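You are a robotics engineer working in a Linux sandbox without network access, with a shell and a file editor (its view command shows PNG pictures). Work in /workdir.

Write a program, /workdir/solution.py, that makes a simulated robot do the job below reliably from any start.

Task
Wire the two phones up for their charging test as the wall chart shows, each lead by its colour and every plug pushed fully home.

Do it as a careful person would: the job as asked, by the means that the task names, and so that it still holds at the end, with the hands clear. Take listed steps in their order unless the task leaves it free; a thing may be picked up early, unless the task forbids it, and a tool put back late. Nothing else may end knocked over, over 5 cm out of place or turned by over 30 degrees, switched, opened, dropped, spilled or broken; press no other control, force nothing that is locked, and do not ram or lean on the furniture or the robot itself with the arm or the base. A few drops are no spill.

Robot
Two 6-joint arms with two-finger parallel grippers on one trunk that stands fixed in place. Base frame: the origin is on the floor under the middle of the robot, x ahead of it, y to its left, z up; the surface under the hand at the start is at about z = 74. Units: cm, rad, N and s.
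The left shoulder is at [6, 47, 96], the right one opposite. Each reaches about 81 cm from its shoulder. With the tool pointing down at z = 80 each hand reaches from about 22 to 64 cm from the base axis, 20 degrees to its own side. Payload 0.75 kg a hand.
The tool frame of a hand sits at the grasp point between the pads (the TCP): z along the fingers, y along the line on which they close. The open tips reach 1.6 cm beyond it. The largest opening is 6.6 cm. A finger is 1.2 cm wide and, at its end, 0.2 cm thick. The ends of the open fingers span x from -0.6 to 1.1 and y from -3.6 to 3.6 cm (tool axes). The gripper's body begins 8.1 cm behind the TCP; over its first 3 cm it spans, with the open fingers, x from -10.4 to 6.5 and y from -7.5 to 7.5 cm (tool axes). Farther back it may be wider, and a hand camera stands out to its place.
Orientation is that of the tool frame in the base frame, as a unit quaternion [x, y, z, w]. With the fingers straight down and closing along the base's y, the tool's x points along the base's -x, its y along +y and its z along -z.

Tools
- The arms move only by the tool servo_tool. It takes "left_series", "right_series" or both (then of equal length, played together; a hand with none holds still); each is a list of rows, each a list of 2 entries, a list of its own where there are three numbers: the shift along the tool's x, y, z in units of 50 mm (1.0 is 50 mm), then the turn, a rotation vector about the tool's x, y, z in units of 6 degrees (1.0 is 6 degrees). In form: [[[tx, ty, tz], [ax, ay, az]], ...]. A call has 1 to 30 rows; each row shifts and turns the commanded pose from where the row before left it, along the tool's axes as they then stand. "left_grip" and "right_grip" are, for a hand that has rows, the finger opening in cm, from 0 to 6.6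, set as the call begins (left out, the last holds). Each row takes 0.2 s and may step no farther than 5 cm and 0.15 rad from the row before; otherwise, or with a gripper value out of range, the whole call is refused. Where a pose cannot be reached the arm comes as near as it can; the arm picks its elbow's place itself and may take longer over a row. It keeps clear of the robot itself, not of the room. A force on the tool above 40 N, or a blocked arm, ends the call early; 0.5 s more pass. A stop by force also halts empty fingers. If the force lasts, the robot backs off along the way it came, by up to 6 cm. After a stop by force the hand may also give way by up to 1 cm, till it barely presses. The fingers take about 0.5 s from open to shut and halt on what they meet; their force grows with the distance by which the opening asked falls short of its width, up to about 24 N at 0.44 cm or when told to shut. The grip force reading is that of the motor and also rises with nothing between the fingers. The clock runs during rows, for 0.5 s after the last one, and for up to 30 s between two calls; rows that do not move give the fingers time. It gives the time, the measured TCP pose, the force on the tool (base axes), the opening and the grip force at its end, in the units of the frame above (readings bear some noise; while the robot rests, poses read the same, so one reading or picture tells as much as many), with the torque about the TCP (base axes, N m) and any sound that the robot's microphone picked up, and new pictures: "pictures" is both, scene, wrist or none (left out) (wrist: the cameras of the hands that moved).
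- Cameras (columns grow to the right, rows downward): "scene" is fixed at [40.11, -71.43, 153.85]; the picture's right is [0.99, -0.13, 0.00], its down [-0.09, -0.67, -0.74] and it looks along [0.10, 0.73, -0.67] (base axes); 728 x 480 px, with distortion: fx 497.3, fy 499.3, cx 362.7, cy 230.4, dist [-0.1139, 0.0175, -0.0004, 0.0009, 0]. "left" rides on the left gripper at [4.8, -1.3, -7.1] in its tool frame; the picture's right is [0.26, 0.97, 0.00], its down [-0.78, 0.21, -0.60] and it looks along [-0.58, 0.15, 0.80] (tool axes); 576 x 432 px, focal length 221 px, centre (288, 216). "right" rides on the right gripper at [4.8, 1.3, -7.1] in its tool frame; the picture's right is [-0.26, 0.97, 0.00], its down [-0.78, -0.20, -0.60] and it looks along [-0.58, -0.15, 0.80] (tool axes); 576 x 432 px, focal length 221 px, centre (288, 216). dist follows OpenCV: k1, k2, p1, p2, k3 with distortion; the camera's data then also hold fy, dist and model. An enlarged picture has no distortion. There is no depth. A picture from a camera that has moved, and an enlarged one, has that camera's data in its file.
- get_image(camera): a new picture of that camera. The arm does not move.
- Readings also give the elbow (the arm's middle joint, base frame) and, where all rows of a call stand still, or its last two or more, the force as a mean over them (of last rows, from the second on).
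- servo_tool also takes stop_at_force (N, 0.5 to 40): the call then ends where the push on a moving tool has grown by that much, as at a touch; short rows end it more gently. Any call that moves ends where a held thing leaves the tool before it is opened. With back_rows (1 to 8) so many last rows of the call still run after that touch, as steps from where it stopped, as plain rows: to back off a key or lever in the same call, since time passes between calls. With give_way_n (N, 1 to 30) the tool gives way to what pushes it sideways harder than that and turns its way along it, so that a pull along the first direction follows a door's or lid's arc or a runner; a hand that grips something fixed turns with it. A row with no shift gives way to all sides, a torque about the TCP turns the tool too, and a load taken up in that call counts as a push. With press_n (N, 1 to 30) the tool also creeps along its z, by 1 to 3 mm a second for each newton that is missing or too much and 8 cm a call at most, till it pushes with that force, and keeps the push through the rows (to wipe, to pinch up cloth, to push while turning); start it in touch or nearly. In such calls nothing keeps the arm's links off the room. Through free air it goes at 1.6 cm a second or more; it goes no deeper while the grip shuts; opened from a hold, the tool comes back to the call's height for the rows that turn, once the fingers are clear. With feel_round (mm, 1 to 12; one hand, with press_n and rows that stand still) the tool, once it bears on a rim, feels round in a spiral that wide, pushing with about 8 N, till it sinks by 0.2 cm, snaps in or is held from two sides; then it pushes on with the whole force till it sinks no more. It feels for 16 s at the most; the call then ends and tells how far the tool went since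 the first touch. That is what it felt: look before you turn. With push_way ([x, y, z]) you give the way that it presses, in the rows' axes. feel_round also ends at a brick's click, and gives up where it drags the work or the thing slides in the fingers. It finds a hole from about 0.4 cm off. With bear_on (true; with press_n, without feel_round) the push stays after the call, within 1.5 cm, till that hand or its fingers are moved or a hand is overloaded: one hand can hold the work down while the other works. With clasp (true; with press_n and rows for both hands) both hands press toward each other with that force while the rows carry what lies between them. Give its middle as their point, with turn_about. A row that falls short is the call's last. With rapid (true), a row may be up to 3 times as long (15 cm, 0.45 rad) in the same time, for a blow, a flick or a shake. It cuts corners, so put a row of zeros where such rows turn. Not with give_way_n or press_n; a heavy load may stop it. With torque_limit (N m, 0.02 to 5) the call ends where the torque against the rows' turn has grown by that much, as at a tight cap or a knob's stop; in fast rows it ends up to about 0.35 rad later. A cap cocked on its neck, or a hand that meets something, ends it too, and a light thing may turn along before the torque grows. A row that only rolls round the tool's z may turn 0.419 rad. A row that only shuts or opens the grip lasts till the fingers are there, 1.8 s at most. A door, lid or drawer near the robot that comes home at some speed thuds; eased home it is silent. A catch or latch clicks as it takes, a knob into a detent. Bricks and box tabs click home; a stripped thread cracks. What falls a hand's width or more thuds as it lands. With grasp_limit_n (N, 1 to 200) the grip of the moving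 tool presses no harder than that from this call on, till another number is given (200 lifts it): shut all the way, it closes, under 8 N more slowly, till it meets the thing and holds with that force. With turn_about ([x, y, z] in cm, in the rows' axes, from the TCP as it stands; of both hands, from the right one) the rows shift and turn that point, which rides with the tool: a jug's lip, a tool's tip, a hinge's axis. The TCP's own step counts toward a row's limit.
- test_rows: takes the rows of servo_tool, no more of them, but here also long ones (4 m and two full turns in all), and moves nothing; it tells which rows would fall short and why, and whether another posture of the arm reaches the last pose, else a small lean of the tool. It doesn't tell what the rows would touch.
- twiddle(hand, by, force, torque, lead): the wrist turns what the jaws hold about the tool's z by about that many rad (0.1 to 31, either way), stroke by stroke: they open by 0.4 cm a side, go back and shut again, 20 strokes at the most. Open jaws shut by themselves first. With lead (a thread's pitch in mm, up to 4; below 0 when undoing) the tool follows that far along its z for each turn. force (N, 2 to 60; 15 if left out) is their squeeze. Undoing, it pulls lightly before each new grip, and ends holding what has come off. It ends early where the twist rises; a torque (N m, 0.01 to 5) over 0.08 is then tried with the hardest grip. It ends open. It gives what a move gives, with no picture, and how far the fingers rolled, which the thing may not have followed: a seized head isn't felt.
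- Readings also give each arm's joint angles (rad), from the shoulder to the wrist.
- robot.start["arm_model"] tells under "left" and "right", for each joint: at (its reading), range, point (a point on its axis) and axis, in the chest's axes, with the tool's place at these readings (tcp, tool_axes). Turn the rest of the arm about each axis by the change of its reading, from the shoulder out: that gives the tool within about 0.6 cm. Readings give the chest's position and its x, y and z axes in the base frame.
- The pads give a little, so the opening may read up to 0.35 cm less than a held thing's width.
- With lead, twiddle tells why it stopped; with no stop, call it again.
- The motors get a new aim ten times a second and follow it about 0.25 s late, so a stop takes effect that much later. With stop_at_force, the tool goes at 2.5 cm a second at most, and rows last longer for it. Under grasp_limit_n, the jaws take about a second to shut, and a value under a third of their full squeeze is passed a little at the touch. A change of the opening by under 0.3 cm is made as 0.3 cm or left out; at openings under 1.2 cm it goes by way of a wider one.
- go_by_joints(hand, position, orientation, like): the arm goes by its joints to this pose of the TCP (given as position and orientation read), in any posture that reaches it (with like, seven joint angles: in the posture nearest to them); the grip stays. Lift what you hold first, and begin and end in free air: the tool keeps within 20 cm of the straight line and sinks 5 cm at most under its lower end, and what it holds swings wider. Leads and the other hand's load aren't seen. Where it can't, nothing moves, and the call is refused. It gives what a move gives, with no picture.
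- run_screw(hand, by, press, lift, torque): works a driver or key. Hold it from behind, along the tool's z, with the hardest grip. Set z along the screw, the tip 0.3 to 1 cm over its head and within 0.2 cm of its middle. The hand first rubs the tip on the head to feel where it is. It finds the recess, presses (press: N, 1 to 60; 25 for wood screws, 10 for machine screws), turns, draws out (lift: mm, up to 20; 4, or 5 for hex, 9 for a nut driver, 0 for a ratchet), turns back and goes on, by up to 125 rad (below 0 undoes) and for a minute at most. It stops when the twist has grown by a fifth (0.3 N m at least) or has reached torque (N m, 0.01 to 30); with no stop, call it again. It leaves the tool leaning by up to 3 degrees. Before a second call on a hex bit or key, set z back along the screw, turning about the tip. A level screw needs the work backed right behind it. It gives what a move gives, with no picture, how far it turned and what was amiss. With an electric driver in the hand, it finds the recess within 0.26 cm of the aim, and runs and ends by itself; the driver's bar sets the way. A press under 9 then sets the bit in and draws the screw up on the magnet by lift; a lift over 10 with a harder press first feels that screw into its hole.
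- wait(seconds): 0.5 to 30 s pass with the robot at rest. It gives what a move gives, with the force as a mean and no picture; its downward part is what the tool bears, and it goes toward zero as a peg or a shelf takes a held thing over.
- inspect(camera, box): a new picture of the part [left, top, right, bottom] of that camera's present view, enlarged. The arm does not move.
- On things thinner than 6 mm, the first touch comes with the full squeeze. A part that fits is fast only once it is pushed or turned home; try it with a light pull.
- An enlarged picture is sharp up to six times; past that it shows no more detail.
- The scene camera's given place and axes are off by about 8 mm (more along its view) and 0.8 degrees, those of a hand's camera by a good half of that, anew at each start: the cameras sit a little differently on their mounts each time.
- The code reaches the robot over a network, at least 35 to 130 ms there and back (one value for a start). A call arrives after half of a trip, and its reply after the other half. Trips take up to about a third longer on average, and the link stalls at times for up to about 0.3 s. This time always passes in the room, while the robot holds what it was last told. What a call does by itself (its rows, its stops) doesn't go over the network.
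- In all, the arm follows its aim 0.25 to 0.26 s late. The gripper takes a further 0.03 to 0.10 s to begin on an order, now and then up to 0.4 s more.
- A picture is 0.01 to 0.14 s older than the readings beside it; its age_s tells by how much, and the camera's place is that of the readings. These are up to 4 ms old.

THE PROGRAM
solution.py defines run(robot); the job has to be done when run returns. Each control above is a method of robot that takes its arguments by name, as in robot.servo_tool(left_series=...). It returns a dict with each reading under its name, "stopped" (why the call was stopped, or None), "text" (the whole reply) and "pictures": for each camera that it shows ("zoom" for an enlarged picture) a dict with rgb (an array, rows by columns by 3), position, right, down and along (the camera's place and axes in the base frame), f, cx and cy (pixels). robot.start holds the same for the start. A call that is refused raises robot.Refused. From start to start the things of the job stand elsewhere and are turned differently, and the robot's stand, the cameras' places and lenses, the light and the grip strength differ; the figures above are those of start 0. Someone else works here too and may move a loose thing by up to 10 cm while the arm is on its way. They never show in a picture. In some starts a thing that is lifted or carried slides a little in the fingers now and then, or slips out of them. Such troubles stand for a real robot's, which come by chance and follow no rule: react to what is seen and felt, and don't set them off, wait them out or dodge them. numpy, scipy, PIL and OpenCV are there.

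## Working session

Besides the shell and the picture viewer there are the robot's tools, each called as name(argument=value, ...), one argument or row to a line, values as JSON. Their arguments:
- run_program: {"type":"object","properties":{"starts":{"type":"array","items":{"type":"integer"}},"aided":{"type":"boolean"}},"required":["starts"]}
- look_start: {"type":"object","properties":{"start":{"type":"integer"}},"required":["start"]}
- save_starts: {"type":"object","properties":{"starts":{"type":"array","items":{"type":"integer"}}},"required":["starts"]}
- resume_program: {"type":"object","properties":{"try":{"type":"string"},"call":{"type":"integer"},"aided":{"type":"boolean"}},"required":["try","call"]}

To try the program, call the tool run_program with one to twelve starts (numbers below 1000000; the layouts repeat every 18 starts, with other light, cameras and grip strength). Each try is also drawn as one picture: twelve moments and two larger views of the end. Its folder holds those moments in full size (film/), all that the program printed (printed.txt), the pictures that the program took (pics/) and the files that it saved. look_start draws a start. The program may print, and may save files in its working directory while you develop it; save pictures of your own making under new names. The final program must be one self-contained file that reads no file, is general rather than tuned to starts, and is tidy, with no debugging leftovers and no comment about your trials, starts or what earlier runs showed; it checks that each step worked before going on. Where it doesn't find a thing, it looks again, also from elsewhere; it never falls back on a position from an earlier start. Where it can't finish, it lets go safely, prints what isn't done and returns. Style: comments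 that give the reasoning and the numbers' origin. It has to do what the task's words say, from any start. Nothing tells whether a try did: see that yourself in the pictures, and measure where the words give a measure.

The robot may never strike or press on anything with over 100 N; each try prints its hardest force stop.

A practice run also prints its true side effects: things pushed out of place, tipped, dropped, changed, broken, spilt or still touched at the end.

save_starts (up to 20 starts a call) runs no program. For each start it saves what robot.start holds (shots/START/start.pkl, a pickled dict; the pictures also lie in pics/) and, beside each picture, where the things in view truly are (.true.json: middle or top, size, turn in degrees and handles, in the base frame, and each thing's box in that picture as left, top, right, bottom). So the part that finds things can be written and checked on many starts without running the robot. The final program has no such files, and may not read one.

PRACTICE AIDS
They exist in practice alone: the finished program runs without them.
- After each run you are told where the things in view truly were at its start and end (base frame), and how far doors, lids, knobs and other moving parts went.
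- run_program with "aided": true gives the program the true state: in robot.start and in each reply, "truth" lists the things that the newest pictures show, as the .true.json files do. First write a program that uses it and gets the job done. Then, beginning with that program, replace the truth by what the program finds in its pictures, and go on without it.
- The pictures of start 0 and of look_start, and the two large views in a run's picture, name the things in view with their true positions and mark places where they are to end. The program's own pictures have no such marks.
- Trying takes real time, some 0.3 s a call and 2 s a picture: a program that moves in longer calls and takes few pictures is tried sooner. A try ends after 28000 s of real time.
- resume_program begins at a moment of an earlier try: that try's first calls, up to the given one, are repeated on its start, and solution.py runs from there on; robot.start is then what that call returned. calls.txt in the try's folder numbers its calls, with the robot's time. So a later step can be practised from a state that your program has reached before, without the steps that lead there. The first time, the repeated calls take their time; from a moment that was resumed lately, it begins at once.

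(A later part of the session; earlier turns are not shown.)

```bash
cd /workdir && sed -n 560,1200p solution.py
```

```text
    mat = (redness < -0.03) & (blueness < 0.0) & (redness + blueness < -0.25) & (light > np.log(40))
    if mat.sum() > 200:
        redness, blueness, light = (plane - np.median(plane[mat]) for plane in (redness, blueness, light))
        # Sunlight falls on parts of the mat, so lightness is taken against the mat close by.
        light = light - cv2.blur(light * mat, (41, 41)) / (cv2.blur(mat.astype(np.float32), (41, 41)) + 0.2)
    red = ramp(redness, 0.55, 0.9) * ramp(blueness, -0.5, -0.2)
    blue = ramp(blueness - 0.5 * redness, 0.25, 0.6) * ramp(light, -1.3, -0.9)
    yellow = ramp(blueness, -0.3, -0.6) * ramp(redness, 0.15, 0.3)
    plain = (1 - red) * (1 - blue) * (1 - yellow)
    grey = plain * ramp(redness + blueness, 0.12, 0.26)
    return {"red": red, "blue": blue, "yellow": yellow, "mat": plain - grey,
            "white": grey * ramp(light, -0.2, 0.05), "black": grey * ramp(light, -0.1, -0.35)}


def open_view(view):
    """1 where the picture is not taken up by the fingers, else 0."""
    columns, rows = np.meshgrid(*(np.arange(1.5, size, 4) for size in view.size))
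    points = view.eye + 40.0 * unit(view.rays(np.c_[columns.ravel(), rows.ravel()]))
    free = ~view.behind_fingers(points, 0.1).reshape(rows.shape)
    return cv2.resize(free.astype(np.float32), tuple(int(size) for size in view.size))


# Places on and before each device, with the colour that shows there.
DEVICE_COLOURS = {
    "meter": [("yellow", spots(0, np.linspace(-9, 9, 8), (1.3, 2.5))),
              ("yellow", spots((0.5, 6, 12), (-9, 0, 9), 9.6)),
              ("black", spots(0, (-7, -4.3, -1.5, 1.5, 4.3, 7), 7.34)),
              ("mat", spots((-2.5, -1), np.linspace(-11, 11, 8), 0))],
    "supply": [("white", spots(0, (-5.2, 0, 5.2), (1.4, 2.6, 4.5, 7.3))),
               ("black", spots(0, (-4.2, -1.4, 1.4, 4.2), (9.8, 12.3))),
               ("red", spots(0, (-3.5, -2.5), (3.7, 4.3))),
               ("mat", spots((-2.5, -1), np.linspace(-7, 7, 6), 0))],
    "holder": [("white", spots(0, (2.5, 3.5, 4.5, 6.5, 7.5, 8.5), (3.8, 4.4))),
               ("blue", spots(0, (-2.5, -3.5, -4.5, -6.5, -7.5, -8.5), (3.8, 4.4))),
               ("black", spots((2.5, 5), (-7.5, -5.5, -3.5, 3.5, 5.5, 7.5), 4.7)),
               ("mat", spots((-2.5, -1), np.linspace(-10, 10, 6), 0))],
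}


def rough_device(view, name):
    """The device's likeliest place on the bench, trying all to a centimetre and 5 degrees."""
    colours, free = colour_maps(view), open_view(view)
    places = spots(np.arange(36, 72.0), np.arange(-52, 52.0), TABLE)[:, None]
    best, found = -1.0, None
    for degrees in range(-40, 41, 5):
        score = 0.0
        for colour, points in DEVICE_COLOURS[name]:
            pixels = view.pixels(places + carry(turn("z", degrees), points))
            # A hidden spot speaks neither for nor against.
            seen = sample(free, pixels) * view.inside(pixels, 0)
            score = score + np.mean(seen * sample(colours[colour], pixels) + 0.25 * (1 - seen), axis=1)
        if score.max() > best:
            best, found = score.max(), upright(*places[score.argmax(), 0], degrees)
    return found


def plug_stencil(degrees, cell):
    """Weights that answer to a plug seen from above: body and cord, and nothing round its nose."""
    steps = np.arange(-24, 25) * cell
    x, y = np.meshgrid(steps, steps, indexing="ij")
    along, across, _ = np.moveaxis(carry(turn("z", -degrees), np.dstack([x, y, 0 * x])), -1, 0)
    across = np.abs(across)
    parts = ((0.75, (np.abs(along) < 1.15) & (across < 0.52)),
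             (0.25, (along < -1.5) & (along > -3.2) & (across < 0.2)),
             (-0.35, (along > 2.0) & (along < 3.4) & (across < 0.9)),
             (-0.35, (np.abs(along) < 1.5) & (across > 1.4) & (across < 1.9)),
             (-0.3, (along < -2.2) & (along > -3.2) & (across > 0.7) & (across < 1.3)))
    return sum(weight * part / part.sum() for weight, part in parts).astype(np.float32)


class Plan:
    """A whole picture's colours, redrawn as a plan of the bench."""

    CELL = 0.15

    def __init__(self, view):
        self.view = view
        self.points = np.stack(np.meshgrid(np.arange(16, 68, self.CELL), np.arange(-58, 58, self.CELL),
                                           [TABLE + 0.5], indexing="ij"), -1)[:, :, 0]
        pixels = view.pixels(self.points)
        seen = sample(open_view(view), pixels) * view.inside(pixels, 0)
        self.colours = {name: (sample(plane, pixels) * seen).astype(np.float32)
                        for name, plane in colour_maps(view).items()}

    def plugs(self, colour, solids):
        """Poses (of the body's middle) where a loose plug of that colour may lie, likeliest first.

        `solids` are (face planes, pose) of known things: what shows there is no loose plug.
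        """
        headings = np.arange(-180, 180, 10)
        answers = np.array([cv2.filter2D(self.colours[colour], -1, plug_stencil(degrees, self.CELL))
                            for degrees in headings])
        score = answers.max(0) * ramp(cv2.blur(self.colours["mat"], (35, 35)), 0.15, 0.45)
        peaks = (score >= cv2.dilate(score, np.ones((13, 13)))) & (score > (0.5 if colour == "black" else 0.62))
        found = []
        for i, j in sorted(np.argwhere(peaks), key=lambda peak: -score[tuple(peak)]):
            if not any(self.view.behind(self.points[i, j][None], solid, where)[0] for solid, where in solids):
                found.append(upright(*self.points[i, j], headings[answers[:, i, j].argmax()]))
        return found

    def pieces(self, colour, other, plug):
        """A cord shows cut where another lies on it. Gives the count of this colour's pieces that touch the other's,
        and the x to which the piece at the point `plug` reaches back."""
        own, beside = ((self.colours[name] > 0.5).astype(np.uint8) for name in (colour, other))
        if not own.any():
            return 0, np.inf
        _, labels, sizes, _ = cv2.connectedComponentsWithStats(own)
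        touching = np.unique(labels[own * cv2.dilate(beside, np.ones((7, 7))) > 0])
        first = labels[own > 0][nearest(self.points[own > 0], plug[None]).argmin()]
        return np.sum(sizes[touching, cv2.CC_STAT_AREA] * self.CELL ** 2 > 0.5), self.points[labels == first, 0].min()

    def room(self, points):
        """For each point, how far (cm) the mat is seen to be bare all round it."""
        bare = (cv2.blur(self.colours["mat"], (3, 3)) > 0.6).astype(np.uint8)
        cells = (points[None, :, 1::-1] - self.points[0, 0, 1::-1]) / self.CELL
        return sample(cv2.distanceTransform(bare, cv2.DIST_L2, 5), cells)[0] * self.CELL


def top_pixels(view, shape, where):
    """Pixels spread over the top of a plug's body, as far as it shows."""
    points = carry(where, spots(np.linspace(0.25 - shape.length, -0.3, 12), np.linspace(-0.3, 0.3, 7) * shape.width,
                                shape.height / 2))
    points = points[~view.behind_fingers(points, 0.05) & ~view.behind(points, shape.solids["sleeve"], where, 0.05)]
    return view.pixels(points)[None]


def filled(view, shape, where):
    """Is there a body within this outline? Two cords side by side have the same edges, but the mat between them."""
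    pixels = top_pixels(view, shape, where)
    return pixels.size > 0 and sample(colour_maps(view)["mat"], pixels).mean() < 0.5


def crowded(view, shape, where):
    """Does another cord lie where the fingers would come down beside this plug, or on it?"""
    asides = np.linspace(0.25, 0.95, 5) + shape.width / 2
    points = carry(where, spots(np.linspace(-0.4 - shape.length, -0.2, 16), np.r_[asides, -asides], 0))
    points = points[~view.behind(points, shape.solids["body"], where, 0.15) & ~view.behind_fingers(points)]
    bare = sample(colour_maps(view)["mat"], view.pixels(points)[None]) > 0.4 if len(points) else True
    return np.mean(bare) < 0.95 or overlaid(view, shape, where)


def overlaid(view, shape, where):
    """Does a cord lie across the plug? Its top is of one colour; light and shade vary that by 0.2 (logs) at most."""
    pixels = top_pixels(view, shape, where)
    if pixels.shape[1] < 20:
        return False
    logs = np.log(sample(cv2.GaussianBlur(view.rgb, (0, 0), 2), pixels)[0] + 12)
    logs -= np.median(logs, axis=0)
    return np.percentile(np.abs(logs - 0.75 * logs.mean(1, keepdims=True)).max(1), 85) > 0.36


# ---------------------------------------------------------------------------
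# The devices and the leads' ends.
# ---------------------------------------------------------------------------


class Setback(Exception):
    """A step did not work; the text says which."""


class Miss(Setback):
    """One try at a socket did not work; another can be made with the same grip."""


class Device:
    """A device, with the pose at which it was last seen."""

    def __init__(self, name):
        self.name, self.pose = name, None
        self.sure = False  # it has been seen since anything last went amiss
        self.ends = []

    def level(self):
        self.pose = upright(*self.pose[:2, 3], TABLE, heading(self.pose))

    def edges(self, *plugs):
        """Gives outline_of(view, pose): what the fingers, its own plugs and these (shape, pose) do not hide."""
        plugs += tuple((end.shape, end.socket()) for end in self.ends if end.home)

        def outline_of(view, where):
            outline = DEVICE_OUTLINES[self.name]
            points = carry(where, outline.points)
            # A printed stroke has to be three pixels wide to show two edges.
            hidden = (outline.parts == "print") & (view.f / np.linalg.norm(points - view.eye, axis=1) < 22)
            hidden |= view.behind_fingers(points, 0.04)
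            for shape, place in plugs:
                for solid in (*shape.solids.values(), shape.cord()):
                    hidden |= view.behind(points, solid, place, 0.08)
            return outline[~hidden]
        return outline_of

    def spot(self, view):
        """Seek the device all over a whole picture. True if it is found."""
        edges = self.edges()
        # The supply's front is narrow, so its colours tell little of how it is turned.
        guesses = turned(rough_device(view, self.name), *((6, 4) if self.name == "supply" else (4, 3)))
        # The distance is the least sure, so the fit is begun from several.
        starts = [slide_outline(view, edges, guesses, 2.1, 0.3, [depth]) for depth in (0, -1.5, 1.5, -3, 3, 4.5)]
        fit = max((fit_outline(view, edges, start, spread(1.5, (4, 4, 5)), 0.5) for start in starts),
                  key=lambda fit: fit.share)
        found = fit.share > 0.58 and fit.count > 65
        if found:
            self.pose, self.sure = fit.pose, True
        return found

    def renew(self, view, reach, *plugs):
        """Measure the pose anew in a close view; it is known to `reach` cm. True if the view shows enough for that."""
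        edges = self.edges(*plugs)
        trust = spread(reach, (0.3 + reach / 3, 0.3 + reach / 3, 0.5 + 1.5 * reach))

        def search(span):
            guesses = turned(self.pose, 3, span > 1.5)
            start = slide_outline(view, edges, guesses, span, span / 10, np.linspace(-span, span, 5))
            return fit_outline(view, edges, self.pose, trust, max(0.15, span / 4), start=start)
        near, far = search(reach / 3), search(reach)
        # Where little of it shows, a wide search can take one line for another, so it has to do clearly better.
        fit = far if far.share > near.share + 0.04 else near
        if fit.share > 0.55 and fit.count >= 8:
            self.pose = fit.pose
            return True
        if fit.in_view > 30 or reach > 1.5:
            raise Setback("the device is not where it was")
        return False


class End:
    """One end of a lead, and the socket that the wall chart gives it."""

    def __init__(self, colour, shape, device, label):
        self.colour, self.shape, self.device, self.label = colour, shape, device, label
        device.ends.append(self)
        self.place = shift(0, *SOCKETS[device.name][label])
        self.partner = None  # the lead's other end
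        self.after = None  # an end that has to go in before this one
        self.wing = 1 if shape is BANANA else -1  # its lead hangs to the left of the meter's middle, or to the right
        self.roll = 0  # degrees: a round pin goes in at any roll, which frees the hand to lean sideways
        self.hand, self.pitch = None, None  # how it was put in
        self.home = False
        self.snagged = False  # the last grip on it caught another cord as well
        self.fumbles = 0  # grips in a row that did not take
        self.moves, self.setbacks = 0, 0
        self.trouble = "it was not tried"

    def __str__(self):
        return f"{self.colour} {self.shape.name} plug into {self.device.name} {self.label}"

    def socket(self):
        """The plug's pose when it is home."""
        return self.device.pose @ self.place @ turn("x", self.roll)

    def spans(self, where):
        """Is this pose, from left to right, between the lead's two sockets?"""
        return (where - self.socket())[1, 3] * (where - self.partner.socket())[1, 3] < 0

    def front(self):
        """The part of the device's front round the socket."""
        return carry(self.device.pose @ self.place, spots(0, (-8, 8), (-3.8, 3.0)))

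    def outline(self, view, where):
        """The plug's edges that can be seen past the fingers."""
        outline = self.shape.outline(view, where, PLUG_WEIGHTS[self.colour])
        points = carry(where, outline.points)
        # A black plug has no edge to show where a black finger is behind it.
        return outline[~(view.over_fingers(points) if self.colour == "black" else view.behind_fingers(points, 0.03))]

    def outline_at_socket(self, view, where):
        """Without the shoulder, which is lost against a socket of the plug's own colour."""
        outline = self.outline(view, where)
        return outline if self.shape is WIDE else outline[outline.points[:, 0] < -0.5]

    def starts(self, view, guesses, reach):
        """Poses to fit the plug from: the likeliest guess, and where sliding the guesses by up to `reach` cm leads."""
        yield guesses[0]
        for choice in (guesses[:1], guesses):
            for outline_of in (self.outline, lambda *where: self.outline(*where) + self.shape.rim):
                # A glossy top can be lighter or darker than what is behind it, so edges of any kind count.
                yield slide_outline(view, outline_of, choice, reach, reach / 12, (-0.4, 0, 0.4), any_colour=True)

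    def coloured_starts(self, view, groups, reach):
        """The starts for each group of guesses, less those that lie on a plug of another colour."""
        colours = colour_maps(view)
        spine = spots(np.linspace(-1.6 - self.shape.length, -0.3, 24), (-0.1, 0, 0.1), 0)
        for start in itertools.chain(*(self.starts(view, group, reach) for group in groups)):
            pixels = view.pixels(carry(start, spine))[None]
< truncated lines 285-346 >
...ion.from_matrix(axes).as_matrix())


class Chain:
    """An arm's kinematics, from robot.start["arm_model"]."""

    def __init__(self, start, side):
        model = start["arm_model"][side]
        chest = pose(start["chest position"], np.transpose(start["chest axes"]))
        self.at = np.array(model["at"])[JOINTS]
        self.limits = np.array(model["range"])[JOINTS]
        self.points = carry(chest, model["point"])[JOINTS]
        self.axes = unit(np.array(model["axis"])[JOINTS] @ chest[:3, :3].T)
        self.tool = chest @ pose(model["tcp"], Rotation.from_matrix(np.transpose(model["tool_axes"])).as_matrix())
        self.offsets = np.zeros(6)  # how far each joint is truly turned beyond its reading

    def forward(self, angles):
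        """The tool's pose at these joint readings, and how it shifts and turns (base axes) with each joint."""
        turns = Rotation.from_rotvec(self.axes * (angles + self.offsets - self.at)[:, None]).as_matrix()
        moved, points, axes = np.eye(4), [], []
        for point, axis, matrix in zip(self.points, self.axes, turns):
            points.append(carry(moved, point))
            axes.append(moved[:3, :3] @ axis)
            moved = moved @ pose(point - matrix @ point, matrix)
        tool = moved @ self.tool
        return tool, np.vstack([np.cross(axes, tool[:3, 3] - np.array(points)).T, np.transpose(axes)])

    def slant(self, angles):
        """The tool's true pose in the frame that the robot tells for it, which knows nothing of the offsets."""
        return inverse(self.forward(angles - self.offsets)[0]) @ self.forward(angles)[0]

    def solve(self, target, angles):
        """Joint angles near `angles` that give the target, or None."""
        scale = np.array([1, 1, 1, 20, 20, 20.0])  # a radian counts like the hand's length
        for _ in range(40):
            tool, rates = self.forward(angles)
            miss = difference(tool, target) * scale
            if np.abs(miss).max() < 0.005:
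                return angles
            rates = rates * scale[:, None]
            step = np.linalg.solve(rates.T @ rates + 0.02 * np.eye(6), rates.T @ miss)
            angles = angles + step * min(1.0, 0.3 / np.abs(step).max())
        return None

    def posture(self, target, near):
        """Joint angles for the target with the wrist bent as at the start, or None.

        The same pose can be had with the forearm spun half round and the
        wrist bent the other way. Keeping to one of the two, the wrist never
        has to pass through straight, where the arm cannot follow.
        """
        angles = self.solve(target, near)
        if angles is None:
            return None
        if angles[4] < 0:
            angles = angles * (1, 1, 1, 1, -1, 1) + (0, 0, 0, np.pi, 0, np.pi)
        return self.solve(target, (angles + np.pi) % (2 * np.pi) - np.pi)

    def ease(self, angles):
        """1 well off the joints' limits, the stretched elbow and the straight wrist; 0 or less at them."""
        if angles is None:
            return 0.0
        room = np.minimum(angles - self.limits[:, 0], self.limits[:, 1] - angles).min()
        return min(1.0, (room - 0.05) / 0.25, (angles[2] - 0.3) / 0.5, (angles[4] - 0.1) / 0.3)

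    def glide(self, start, end, step):
        """Poses between two postures: the TCP goes straight, and the wrist's joints turn evenly."""
        first, last = (self.forward(angles)[0][:3, 3] for angles in (start, end))
        count = int(np.ceil(max(np.linalg.norm(last - first) / step, np.abs(end - start).max() / 0.16)))
        freedom = np.array([1, 1, 1, 0.02, 0.02, 0])
        poses = []
        for share in np.arange(1, count) / max(count, 1):
            angles = start + share * (end - start)
            for _ in range(3):
                tool, rates = self.forward(angles)
                rates = rates[:3] * freedom
                miss = first + share * (last - first) - tool[:3, 3]
                angles = angles + freedom * (rates.T @ np.linalg.solve(rates @ rates.T + np.eye(3), miss))
            poses.append(self.forward(angles)[0])
        return poses


def difference(start, end):
    """Shift and turn from one pose to another, in base axes."""
    return np.r_[end[:3, 3] - start[:3, 3], Rotation.from_matrix(end[:3, :3] @ start[:3, :3].T).as_rotvec()]


def displaced(start, six):
    return pose(start[:3, 3] + six[:3], Rotation.from_rotvec(six[3:]).as_matrix() @ start[:3, :3])


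def route(start, targets, step, angle=0.14):
    """Poses on the straight ways from target to target, at most `step` cm and `angle` rad apart."""
    poses = [start]
    for target in targets:
        last, way = poses[-1], difference(poses[-1], target)
        count = int(np.ceil(max(np.linalg.norm(way[:3]) / step, np.linalg.norm(way[3:]) / angle, 1)))
        poses += [displaced(last, way * (k + 1) / count) for k in range(count)]
    return poses[1:]


class Arm:
    """One arm with its camera.

    `tool` is the measured pose and `aim` the commanded one, both set right for
    the joints' offsets. `told` and `sent` are the same as the robot has them.
    """

    def __init__(self, robot, side):
        self.robot, self.side = robot, side
        self.chain = Chain(robot.start, side)
        self.read(robot.start)
        self.assume(self.tool)
        self.told_mount = inverse(self.told) @ camera_pose(robot.start["pictures"][side])
        self.mount = self.told_mount
        self.twin = None  # the other arm
        self.sounds = []
        self.stop = None  # why the last move that ended early did so

    def read(self, reply):
        side = self.side
        self.angles = np.array(reply[side + "_joint angles"])[JOINTS]
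        self.told = pose(reply[side + "_position"], Rotation.from_quat(reply[side + "_orientation"]).as_matrix())
        self.tool = self.told @ self.chain.slant(self.angles)
        self.load = np.r_[reply.get(side + "_mean force", reply[side + "_wrist_force"]), reply[side + "_torque"]]
        self.opening = reply[side + "_grip_width"]

    def assume(self, aim):
        """Take this pose, close to the tool's, to be the commanded one."""
        self.aim, self.sent = aim, aim @ inverse(self.chain.slant(self.angles))

    def set_offsets(self, offsets):
        self.chain.offsets = offsets
        slant = self.chain.slant(self.angles)
        self.tool, self.aim = self.told @ slant, self.sent @ slant

    def as_told(self, poses):
        """A run of true poses as they have to be commanded."""
        angles = self.angles
        for target in poses:
            solved = self.chain.solve(target, angles)
            angles = angles if solved is None else solved
            yield target @ inverse(self.chain.slant(angles))

    def play(self, poses, grip=None, rest=0):
        """Command these poses, and then `rest` rows that stand still. True if it ran to its end."""
        rows, last = [], self.sent
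        for target in route(last, self.as_told(poses), 4.8, 0.148):
            step = twist(inverse(last) @ target)
            rows.append([(step[:3] / 5.0).tolist(), (np.degrees(step[3:]) / 6.0).tolist()])
            last = target
        rows += [STILL] * rest
        options = {} if grip is None else {self.side + "_grip": float(grip)}
        for first in range(0, len(rows), 30):
            try:
                reply = self.robot.servo_tool(**{self.side + "_series": rows[first:first + 30]}, **options)
            except self.robot.Refused as refusal:
                raise Setback(f"a move was refused ({refusal})") from refusal
            self.read(reply)
            self.twin.read(reply)
            self.sounds += [text for text in reply["text"].splitlines() if text.startswith("heard")]
            if reply["stopped"] or "out of reach" in reply["text"]:
                self.stop = reply["stopped"] or "out of reach"
                # A stop makes both arms forget their aims.
                for arm in (self, self.twin) if reply["stopped"] else (self,):
                    arm.assume(arm.tool)
                return False
        self.aim, self.sent = [self.aim, *poses][-1], last
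        # In free air the tool stays within 3 cm of its aim. If not, the reckoning of the aim has slipped.
        if np.linalg.norm(self.load[:3]) < 7 and np.linalg.norm(difference(self.tool, self.aim)[:3]) > 3.0:
            pulling = self.sprung(self.tool, -self.load)
            if np.linalg.norm(difference(pulling, self.aim)[:3]) > 3.0:
                self.assume(pulling)
        return True

    def move(self, *targets, step=1.5, **options):
        """Short straight moves, `step` cm a row."""
        return self.play(route(self.aim, targets, step), **options)

    def travel(self, *targets, step=3.5, **options):
        """Long moves through free air, in which the hand may turn a lot."""
        poses, angles = [], self.chain.solve(self.aim, self.angles)
        for target in targets:
            goal = self.chain.posture(target, self.angles if angles is None else angles)
            if angles is None or goal is None:
                poses += route((poses or [self.aim])[-1], [target], step)
            else:
                poses += self.chain.glide(angles, goal, step) + [target]
            angles = goal
        return self.play(poses, **options)

    def joints_for(self, target):
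        angles = self.chain.solve(target, self.angles)
        if angles is None:
            raise Setback("the place is out of reach")
        return angles

    def arrive(self, aim, way, distance):
        """Come to `aim` along the direction `way`, from `distance` cm before it.

        Each joint comes briskly and always from the same side. Its lag is then
        the same each time, to a millimetre at the tool, and so an error that
        was seen after one arrival can be taken off the next aim. Joints that
        the way itself hardly turns get a run-up, which is over by halfway.
        """
        angles = self.joints_for(aim)
        travel = np.linalg.solve(self.chain.forward(angles)[1], np.r_[way * distance, 0, 0, 0])
        extra = np.sign(travel + 0.002) * np.maximum(RUN_UP - 0.6 * np.abs(travel), 0)
        poses = [self.chain.forward(angles - travel * left - extra * run_up)[0]
                 for left, run_up in ((1, 1), (1, 1), (0.8, 0.5), (0.6, 0.1), (0.4, 0), (0.2, 0))]
        return self.move(*poses, aim, step=2.5, rest=3)

    def sprung(self, aim, wrench):
        """The aim at which the soft joints press with `wrench` (N, N m) more than at `aim`.

        A plain step ahead would press mostly along the arm, not along the step.
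        """
        angles = self.chain.solve(aim, self.angles)
        if angles is None:
            raise Setback("the place is out of reach")
        torques = self.chain.forward(self.angles)[1].T @ (wrench * (0.01, 0.01, 0.01, 1, 1, 1))
        return self.chain.forward(angles + torques / STIFFNESS)[0]

    def wrench(self, point, force):
        """A force at a point, as force and torque about the TCP."""
        return np.r_[force, np.cross(point - self.tool[:3, 3], force) / 100.0]

    def relax(self):
        """Stop pressing, so that the hand does not spring when it comes free."""
        for _ in range(3):
            if np.linalg.norm(self.load[:3]) > 5:
                self.move(self.sprung(self.aim, self.load), rest=2)

    def view_of(self, picture):
        told = camera_pose(picture) @ inverse(self.told_mount)
        return View(picture, told @ self.chain.slant(self.angles), self.mount, self.opening)

    def look(self):
        return self.view_of(self.robot.get_image(camera=self.side)["pictures"][self.side])

    def look_at(self, points, margin=0.0):
        """An enlarged picture that holds these points, and `margin` cm round them."""
        whole = self.robot.start["pictures"][self.side]
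        view = View(whole, self.tool, self.mount, self.opening)
        points = np.reshape(points, (-1, 3))
        pixels = view.pixels(points)
        border = margin * view.f / np.linalg.norm(points - view.eye, axis=1).min()
        zoom = np.clip(np.min(view.size / (np.ptp(pixels, axis=0) + 2 * border + 1)), 1.0, 6.0)
        if zoom < 1.1:
            return self.look()
        half = np.ceil(view.size[0] / zoom / 8) * np.array([4, 3])
        middle = np.round(np.clip((pixels.min(0) + pixels.max(0)) / 2, half, view.size - half))
        box = [int(value) for value in np.r_[middle - half, middle + half]]
        return self.view_of(self.robot.inspect(camera=self.side, box=box)["pictures"]["zoom"])

    def find_mount(self, picture):
        """Find where the camera truly sits, from the fingers in its picture."""
        view = View(picture, np.eye(4), self.told_mount, self.opening)
        outline = finger_outline(self.opening)
        # The mount is off by some millimetres: try shifts of up to 1.3 cm, then fit.
        steps = np.arange(-1.3, 1.31, 0.1)
        shifts = np.stack(np.meshgrid(steps, steps, steps[::2]), -1).reshape(-1, 1, 3)
        pixels, normals = normals_in(view, outline.points + shifts, outline.tangents)
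        level = np.log(cv2.GaussianBlur(view.rgb.mean(2), (0, 0), 1.5) + 10)
        contrast = sample(level, pixels + 2.5 * normals) - sample(level, pixels - 2.5 * normals)
        best = pose(shifts[np.clip(contrast, -0.5, 0.5).sum(1).argmax(), 0])
        fit = fit_outline(view, lambda *_: outline, best, spread(0.5, 0.35), 0.25)
        self.mount = inverse(fit.pose) @ self.told_mount




# ---------------------------------------------------------------------------
# A hand at work.
# ---------------------------------------------------------------------------

DOWN = np.array([0.0, 0.0, -1.0])
PAD_GIVE = 0.1  # by so much the opening reads less than a held plug's width
CARRY_HEIGHT = 7.0  # of a plug's axis: over the plugs that are in, yet no long fall if it slips
WIGGLE = (3, -3, 3, -3)  # degrees of roll during a push, which take off some of the friction
LOOKOUT_HEIGHT = 11.0  # from here the camera sees the row of sockets under the shut fingers

# The hand as balls (x, y, z, radius) in tool axes: the fingers' backs and
# knuckles, the rail that they slide on, the two cameras and the wrist.
HAND_BALLS = np.array(
    [(-0.19 - 0.36 * back, y * (1 + 0.25 * back), 1.6 - back, 0.0) for back in range(7) for y in (-0.8, 0.8)]
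    + [(x, y, -6.0, 1.9) for x in (-1, 1) for y in (-1.8, 1.8)] + [(0, y, -9.8, 2.2) for y in (-5.4, -2, 2, 5.4)]
    + [(4.8, 0, -8.5, 1.9), (-8.2, 0, -10, 2.6), (-4.5, 0, -11, 2.3), (0, 0, -13, 3.5), (0, 0, -19, 3.5)])
BULKY = HAND_BALLS[:, 3] > 0
# Points on and between the backs of the fingers, when they are open for a plug.
OPEN_FINGERS = np.array([(-0.19 - 0.36 * back, y * (1.7 + 0.33 * back), 1.6 - back)
                         for back in range(7) for y in np.linspace(-1, 1, 7)])


def hands_apart(tools, other):
    """The gaps (cm) between a hand at each of these poses and the other one."""
```

```bash
cd /workdir && sed -n 843,906p solution.py; sed -n 1200,1480p solution.py
```

```text
            pixels = view.pixels(carry(start, spine))[None]
            shares = {colour: sample(colours[colour], pixels).mean() for colour in PLUG_WEIGHTS}
            # Gloss or a cord across it can hide the colour of two thirds of a plug, and deep shade all of it.
            if shares[self.colour] > 0.2 or max(shares.values()) < 0.4:
                yield start
        painted = view.painted(colours[self.colour], PLUG_WEIGHTS[self.colour])
        yield slide_outline(painted, self.outline, groups[0], reach, 0.12)

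    def right_way_round(self, view, fit):
        """This fit of the lying plug, or the one turned end for end if that is the likelier.

        The body looks the same from both ends, and a bright tip can pass for the sleeve; but the sleeve has a cord.
        """
        tint, tail = colour_maps(view)[self.colour] * open_view(view), shift(x=-self.shape.length - self.shape.SLEEVE)
        cords = carry_all(np.array(turned(tail, 5, 6)), spots(-np.linspace(0.3, 1.3, 8), 0, 0))

        def merit(fit):
            pixels = view.pixels(carry(fit.pose, cords))
            return fit.share + 0.3 * np.mean(sample(tint, pixels) * view.inside(pixels), axis=1).max()
        reverse = fit.pose @ shift(x=-self.shape.length) @ turn("z", 180)
        return max(fit, fit_outline(view, self.outline, reverse, spread(0.7, (3, 3, 8)), 0.3), key=merit)

    def fit_lying(self, view, middle, roll):
        """Fit the plug at about this roll, from the rough pose of its body's middle, whose heading may be reversed."""
        ways = [[guess @ shift(x=self.shape.length / 2) @ turn("x", roll)
                 for guess in turned(middle @ turn("z", degrees), 7, 3)] for degrees in (0, 180)]
        starts = (slide_outline(view, self.outline, guesses, reach, reach / 10, (-1, 0, 1))
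                  for reach in (0.7, 1.5) for guesses in ways)
        trust = spread(0.7, (10 if roll else 3, 3, 8))
        return self.right_way_round(view, best_fit(view, self.outline, starts, trust, 0.3))

    def roll_for(self, where):
        """By how many degrees the hand should roll to take the plug that lies at this pose.

        The pads square it if they are within 20 degrees of its sides. Past 28 degrees a finger would meet the table.
        """
        roll = Rotation.from_matrix(where[:3, :3]).as_euler("ZYX", degrees=True)[2]
        if self.shape.round:
            roll = (roll + 45) % 90 - 45
        return np.clip(roll, -28, 28) if abs(roll) > 8 else 0

    def grip(self, pitch):
        """The tool's pose in the plug's frame: finger ends level with its underside, well behind the shoulder."""
        axes = hand_axes(pitch)
        corner = np.array([0.85 - self.shape.length, 0, -self.shape.height / 2])
        return pose(corner - carry(axes, FINGER_NEAR), axes[:3, :3])
# ---------------------------------------------------------------------------
# The arms.
# ---------------------------------------------------------------------------

JOINTS = [0, 1, 3, 4, 5, 6]  # the third of the seven readings belongs to no joint
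FULL_OPEN = 6.6
STILL = [[0.0, 0.0, 0.0], [0.0, 0.0, 0.0]]
# N m per rad: force readings against the joints' lag, with the tool held fast.
STIFFNESS = np.array([77.0, 210.0, 160.0, 50.0, 95.0, 12.0])
# Friction leaves a joint 5 to 15 mrad behind its command. A run-up of three
# times that is sure to take up the lag from one side.
RUN_UP = np.array([0.02, 0.045, 0.045, 0.02, 0.025, 0.025])


def camera_pose(picture):
    axes = np.column_stack([picture["right"], picture["down"], picture["along"]])
    return pose(picture["position"], Rotation.from_matrix(axes).as_matrix())

    """The gaps (cm) between a hand at each of these poses and the other one."""
    middles = carry_all(tools, HAND_BALLS[:, :3])
    return np.min([np.linalg.norm(middles - middle, axis=-1) - HAND_BALLS[:, 3] - radius
                   for middle, radius in zip(carry(other, HAND_BALLS[:, :3]), HAND_BALLS[:, 3])], axis=(0, -1))


class Hand(Arm):
    """An arm at work on the bench.

    Its readings stay some millimetres off, differently in each posture. So the
    last steps are steered by close views that hold both the plug and its goal.
    """

    def __init__(self, robot, side, devices):
        super().__init__(robot, side)
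        self.find_mount(robot.start["pictures"][side])
        self.devices = devices
        self.sign = 1 if side == "left" else -1
        self.parking = shift(28, 38 * self.sign, 104) @ hand_axes(90)
        self.ready = self.joints_for(shift(35, 15 * self.sign, 98) @ hand_axes(90))
        self.parked = False
        self.held = None  # the plug's pose in the tool's frame
        self.drag = np.zeros(6)  # the load that the joints' friction alone shows
        self.pressing = np.zeros(6)  # the force and torque last asked for
        self.way_back = []

    # -- Getting about --------------------------------------------------------

    def go(self, *targets, **options):
        if not self.travel(*targets, **options):
            raise Setback(f"a move ended early ({self.stop})")

    def rise(self):
        """Back away from the devices and up, from wherever the hand is."""
        x, _, z = self.tool[:3, 3]
        if z < 92:
            back = shift(x=-min(3.0, max(0.0, x - 40))) @ self.tool
            # On the table the fingers would rake up cords.
            clear = shift(z=1.0 if z < TABLE + 3 else 0.0)
            self.move(clear @ self.tool, shift(z=1.5) @ clear @ back, shift(x=-1, z=94 - z) @ back, step=2.5)

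    def park(self):
        """Go out of the other arm's way. High up, the hand can point down only on its own side of the middle."""
        for _ in range(3):
            if not self.parked:
                self.rise()
                clear = shift(30, self.sign * max(12, self.sign * self.tool[1, 3]), 102) @ hand_axes(90)
                self.parked = self.travel(clear, self.parking, grip=FULL_OPEN)
        if not self.parked:
            raise Setback(f"the {self.side} arm cannot get out of the way")

    def clearance(self, tools, balls=HAND_BALLS):
        """The least gap (cm) between the hand at this pose, or at each of many, and a device."""
        middles = carry_all(np.asarray(tools), balls[:, :3])
        gaps = []
        for device in self.devices:
            for box in DEVICE_BOXES[device.name]:
                outside = np.maximum(carry(inverse(device.pose), middles) @ box[:, :3].T + box[:, 3], 0)
                gaps.append(np.linalg.norm(outside, axis=-1) - balls[:, 3])
        return np.min(gaps, axis=(0, -1))

    def ease_of(self, *targets):
        """How well the arm can take these poses: 1 at best, 0 or less if it cannot."""
        worst, angles = 1.0, self.ready
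        for target in targets:
            if worst > 0:
                angles = self.chain.posture(target, angles)
                worst = min(worst, self.chain.ease(angles))
        return worst

    # -- Looking --------------------------------------------------------------

    def look_from(self, x, y, z, axes):
        """Bring the camera to this place, or as near as the arm can, and give its whole view."""
        self.rise()
        for nearer in (0, 5, 10, 15, 20):
            target = pose((x - nearer / 2, y + nearer * self.sign, z) - carry(axes, self.mount[:3, 3]), axes[:3, :3])
            if self.ease_of(target) > 0.1:
                # Hanging straight down, the hand takes a second to settle in its wrist's play, unseen by the readings.
                self.travel(target, rest=7, grip=FULL_OPEN)
                break
        return self.look()

    def look_down(self, x, y):
        """A view from high above (x, y). The camera is mounted 15 degrees askew, which the hand's roll takes out."""
        return self.look_from(x, y, 111, hand_axes(93) @ turn("z", 15 * self.sign))

    def survey(self, devices):
        """Find these devices, looking at their fronts from the likeliest place first and then from elsewhere."""
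        for y in (10, 24, -4, 36, -16):
            missing = [device for device in devices if not device.sure]
            if missing:
                view = self.look_from(29, y * self.sign, 101, hand_axes(58 if y < 15 else 68))
                for device in missing:
                    device.spot(view)

    def sight(self, device, pitch, yaw, roll):
        """Measure a device with the hand turned by these angles to its front, 26 cm off, where nothing is in the way.

        Gives the joints' readings and the device's pose in the tool's frame, or None.
        """
        device.level()
        facing = device.pose @ shift(z=4) @ turn("z", yaw * self.sign)
        eye = carry(facing @ turn("y", pitch - 10), (-26, 0, 0))
        axes = pose(axes=facing[:3, :3]) @ hand_axes(pitch) @ turn("z", roll * self.sign)
        if device.spot(self.look_from(*eye, axes)):
            view = self.look_at(carry(device.pose, DEVICE_OUTLINES[device.name].points), 1.0)
            if device.renew(view, 0.8):
                return self.told, self.angles, inverse(view.tool) @ device.pose
        return None

    def see_plug(self, end, guess, close=False):
        """Look for a plug that lies about `guess`, from over it or with the fingers `close` round it.

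        Gives its pose for gripping, or None if it shows too poorly.
        """
        reach, least = (0.6, 0.7) if close else (2.0, 0.5)
        view = self.look_at(carry(guess, end.shape.box), reach + 0.4)
        # It lies flat on the table, unless a cord lifts one end, or its own cord twists it up on one edge.
        middle = (-end.shape.length / 2, 0, 0)
        guess = levelled(guess)
        guesses = turned(guess, 8, 1, "z", middle) + turned(guess, 10, 2, "y", middle)[1:]
        rolled = [[other] for other in turned(guess, 22, 2, "x")[1:]]

        def search(groups):
            starts = end.coloured_starts(view, groups, reach)
            return best_fit(view, end.outline, starts, spread(0.3, (2, 3, 4)), 0.15, True)
        fit = search([guesses] if end.shape.round else [guesses] + rolled)
        if end.shape.round and fit.share < 0.75:
            # Beside a shadow, a square plug that lies flat has much the outline of a rolled one.
            other = search(rolled)
            fit = other if other.share > fit.share + 0.15 else fit
        if close and fit.in_view > 30 and fit.share < 0.3:
            raise Setback("the plug has been pushed aside")
        if fit.share < least or fit.count < 20 or fit.share < 0.9 and end.right_way_round(view, fit) is not fit:
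            return None
        # Its shadow makes a black plug seem lower and more tilted than the table lets it be.
        centre = carry(fit.pose, middle)
        lift = centre[2] - TABLE - end.shape.height / 2
        centre -= min(lift, 0) * (view.eye - centre) / (view.eye - centre)[2]
        yaw, pitch, _ = Rotation.from_matrix(fit.pose[:3, :3]).as_euler("ZYX", degrees=True)
        most = np.degrees(max(lift, 0) / (end.shape.length / 2))
        tilt = turn("y", np.clip(pitch, -most, most)) @ turn("x", end.roll_for(fit.pose))
        return upright(*centre, yaw) @ tilt @ shift(x=-middle[0])

    def check_opening(self, end):
        if abs(self.opening + PAD_GIVE - end.shape.width) > 0.2:
            raise Setback("the plug is not in the fingers")

    def fit_held(self, view, outline_of, starts, reach):
        """Between flat pads the plug can only slide along them and pivot."""
        trust = spread((reach, reach / 5, reach), (4 * reach, 12 * reach, 4 * reach))
        fit = best_fit(view, outline_of, starts, trust, 0.12, any_colour=True)
        if fit.share > 0.5 and fit.count >= 12:
            self.held = inverse(view.tool) @ fit.pose
        return fit.share > 0.5

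    def find_held(self, end):
        """Measure afresh how the plug sits in the fingers, where all of its outline shows. Gives the view."""
        self.check_opening(end)
        view = self.look_at(carry(self.tool @ self.held, end.shape.box), 0.6)
        guesses = turned(view.tool @ self.held, 4, 6, "y", (-end.shape.length / 2, 0, 0))
        if not self.fit_held(view, end.outline, end.starts(view, guesses, 0.5), 0.4):
            raise Setback("the plug cannot be made out in the fingers")
        return view

    def tip(self, end):
        """The pose of the held plug's tip in the socket's frame."""
        return inverse(end.socket()) @ self.tool @ self.held @ shift(x=end.shape.tip)

    def see_socket(self, end, reach, follow=True):
        """Measure the device anew, `follow` small shifts of the held plug, and give the tip's pose."""
        self.check_opening(end)
        view = self.look_at(np.vstack([carry(self.tool @ self.held, end.shape.box), end.front()]))
        if follow and not self.fit_held(view, end.outline_at_socket, [view.tool @ self.held], 0.15):
            raise Miss("the plug has shifted in the fingers")
        end.device.renew(view, reach, (end.shape, view.tool @ self.held))
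        tip = self.tip(end)
        return tip

    def see_seated(self, end, nearer):
        """Look at a plug that was put in. Gives its pose in the socket's frame, or None if it is gone."""
        self.rise()
        lookout = shift(x=nearer) @ self.lookout(end, inverse(end.grip(end.pitch)))
        self.go(shift(z=3) @ lookout, lookout, rest=2, grip=FULL_OPEN)
        end.device.renew(self.look_at(end.front(), 1.5), 2.0)
        view = self.look_at(carry(end.socket(), end.shape.box), 2.5)
        end.device.renew(view, 0.2)
        # Its tip keeps the plug at the socket. It may stand out, and a pin lets it roll, a short tip sag or lean.
        if end.shape.round:
            play, tilts = (10, 1.5, 1.5), turned(np.eye(4), 22, 2, "x")
        else:
            play, tilts = (3, 6, 6), turned(np.eye(4), 12, 1) + turned(turn("y", -12), 12, 1)
        guesses = (end.socket() @ tilt @ shift(x=-out) for out in (0, 0.2, end.shape.tip / 2) for tilt in tilts)
        fit = best_fit(view, end.outline_at_socket, guesses, spread((0.4, 0.06, 0.06), play), 0.25, any_colour=True)
        return inverse(end.socket()) @ fit.pose if fit.share > 0.55 else None

    # -- Taking a plug --------------------------------------------------------

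    @staticmethod
    def hover(taking):
        """Back along the fingers from a grip: the camera sees little that is straight below the hand."""
        return shift(z=2.5) @ taking @ shift(z=-6.5)

    def taking_merit(self, taking):
        """How good this pose is for taking a plug from the table: 1 at best, 0 or less if impossible."""
        merit, hover = min(1.0, self.clearance(taking) / 2.0), self.hover(taking)
        # A finger that comes down on a plug that is in, or on the first of its cord, levers it loose.
        fingers = carry(taking, OPEN_FINGERS)
        for end in (end for device in self.devices for end in device.ends if end.home):
            root = carry(end.socket(), spots(-np.arange(0.5, 6.1, 0.5), 0, 0))
            merit = min(merit, nearest(fingers[fingers[:, 2] < TABLE + 5], root).min(initial=9) - 0.7)
        return min(merit, self.ease_of(shift(z=8) @ hover, hover, taking)) if merit > 0 else 0.0

    def putting_merit(self, end, pitch):
        """The same for putting the plug in with a grip at this pitch. It sits best in the fingers at 56 degrees."""
        grip = end.grip(pitch)
        seated = end.socket() @ grip
        # Shut on a plug that is home, the fingers are 0.7 cm from the front at best; the rest should keep 2 cm off.
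        merit = min(1.0, self.clearance(seated) / 0.7, self.clearance(shift(x=-2) @ seated, HAND_BALLS[BULKY]) / 2.0)
        if merit > 0:
            merit = min(merit, self.ease_of(self.lookout(end, inverse(grip)), shift(x=-6) @ seated, seated))
        return max(0.0, merit) * (1 - abs(pitch - 56) / 80) * (1 - abs(end.roll) / 120)

    def close_on(self, end, plug, grip, gauge, way, see, leeway=0.3):
        """Come along `way` to this grip, its height right to `leeway` cm, and shut the fingers on a width in `gauge`.

        see(pose) gives the plug's pose anew.
        """
        aim = pose(-2.2 * way) @ plug @ grip
        for attempt in range(5):
            if not self.arrive(aim, way, 3.0):
                raise Setback(f"the move to the plug ended early ({self.stop})")
            plug = see(plug)
            ahead, aside, above = carry(inverse(plug) @ self.tool, FINGER_NEAR) - carry(grip, FINGER_NEAR)
            # More than 8 N upward is the table, or a cord under the fingers: it is no use to aim lower.
            down = self.load[2] > 8
            if down and above > 1.5:
                raise Setback("something is in the fingers' way")
            if attempt and abs(ahead) < 0.33 and abs(aside) < 0.7 and (abs(above) < leeway or down and above < 0.55):
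                break
            goal = shift(z=above + 0.15 if down else 0) @ plug @ grip
            aim = displaced(self.aim, difference(self.tool, goal))
        # The pads will centre the plug and turn it square to them.
        self.held = inverse(grip) @ untwist(twist(grip @ inverse(self.tool) @ plug) * (1, 0, 1, 0, 1, 0))
        if self.load[2] > 9:
            # Fingers that press hard on the mat stick to it as they shut.
            self.move(self.sprung(self.aim, self.load * (1 - 6 / self.load[2])), rest=1)
        if not self.play([], grip=0, rest=5):
            self.play([], grip=0, rest=5)
        end.snagged = self.opening + PAD_GIVE > gauge[1]
        if end.snagged or self.opening + PAD_GIVE < gauge[0]:
            self.let_go(end)
            raise Setback("a cord is caught in the fingers" if end.snagged else "the fingers have missed the plug")
        return plug

    def come_over(self, end, plug, grip):
        """Bring the open fingers over this grip on the plug that was seen at `plug`. Gives its pose anew, or None."""
        hover = self.hover(plug @ grip)
        self.rise()
        self.go(shift(z=8) @ hover, hover, rest=2, grip=end.shape.width + 1.8)
        return self.see_plug(end, plug)

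    def grasp(self, end, plug, pitch, high=False):
        """Take hold of a loose plug. Gives the pose where it was.

        With a `high` grip the fingers' ends pass over a cord that lies beside it.
        """
        def see(last):
            # A black plug shows poorly between the fingers. The last sight of it then stands.
            seen = self.see_plug(end, last, close=True)
            return last if seen is None else seen
        grip = shift(z=1.2 * CORD_WIDTH * high) @ end.grip(pitch)
        end.fumbles += 1
        plug = self.come_over(end, plug, grip)
        if plug is None:
            raise Setback("the plug is not where it was")
        plug = self.close_on(end, plug, grip, end.shape.gauge, DOWN, see, 0.1 if high else 0.3)
        end.fumbles = 0
        return plug
```

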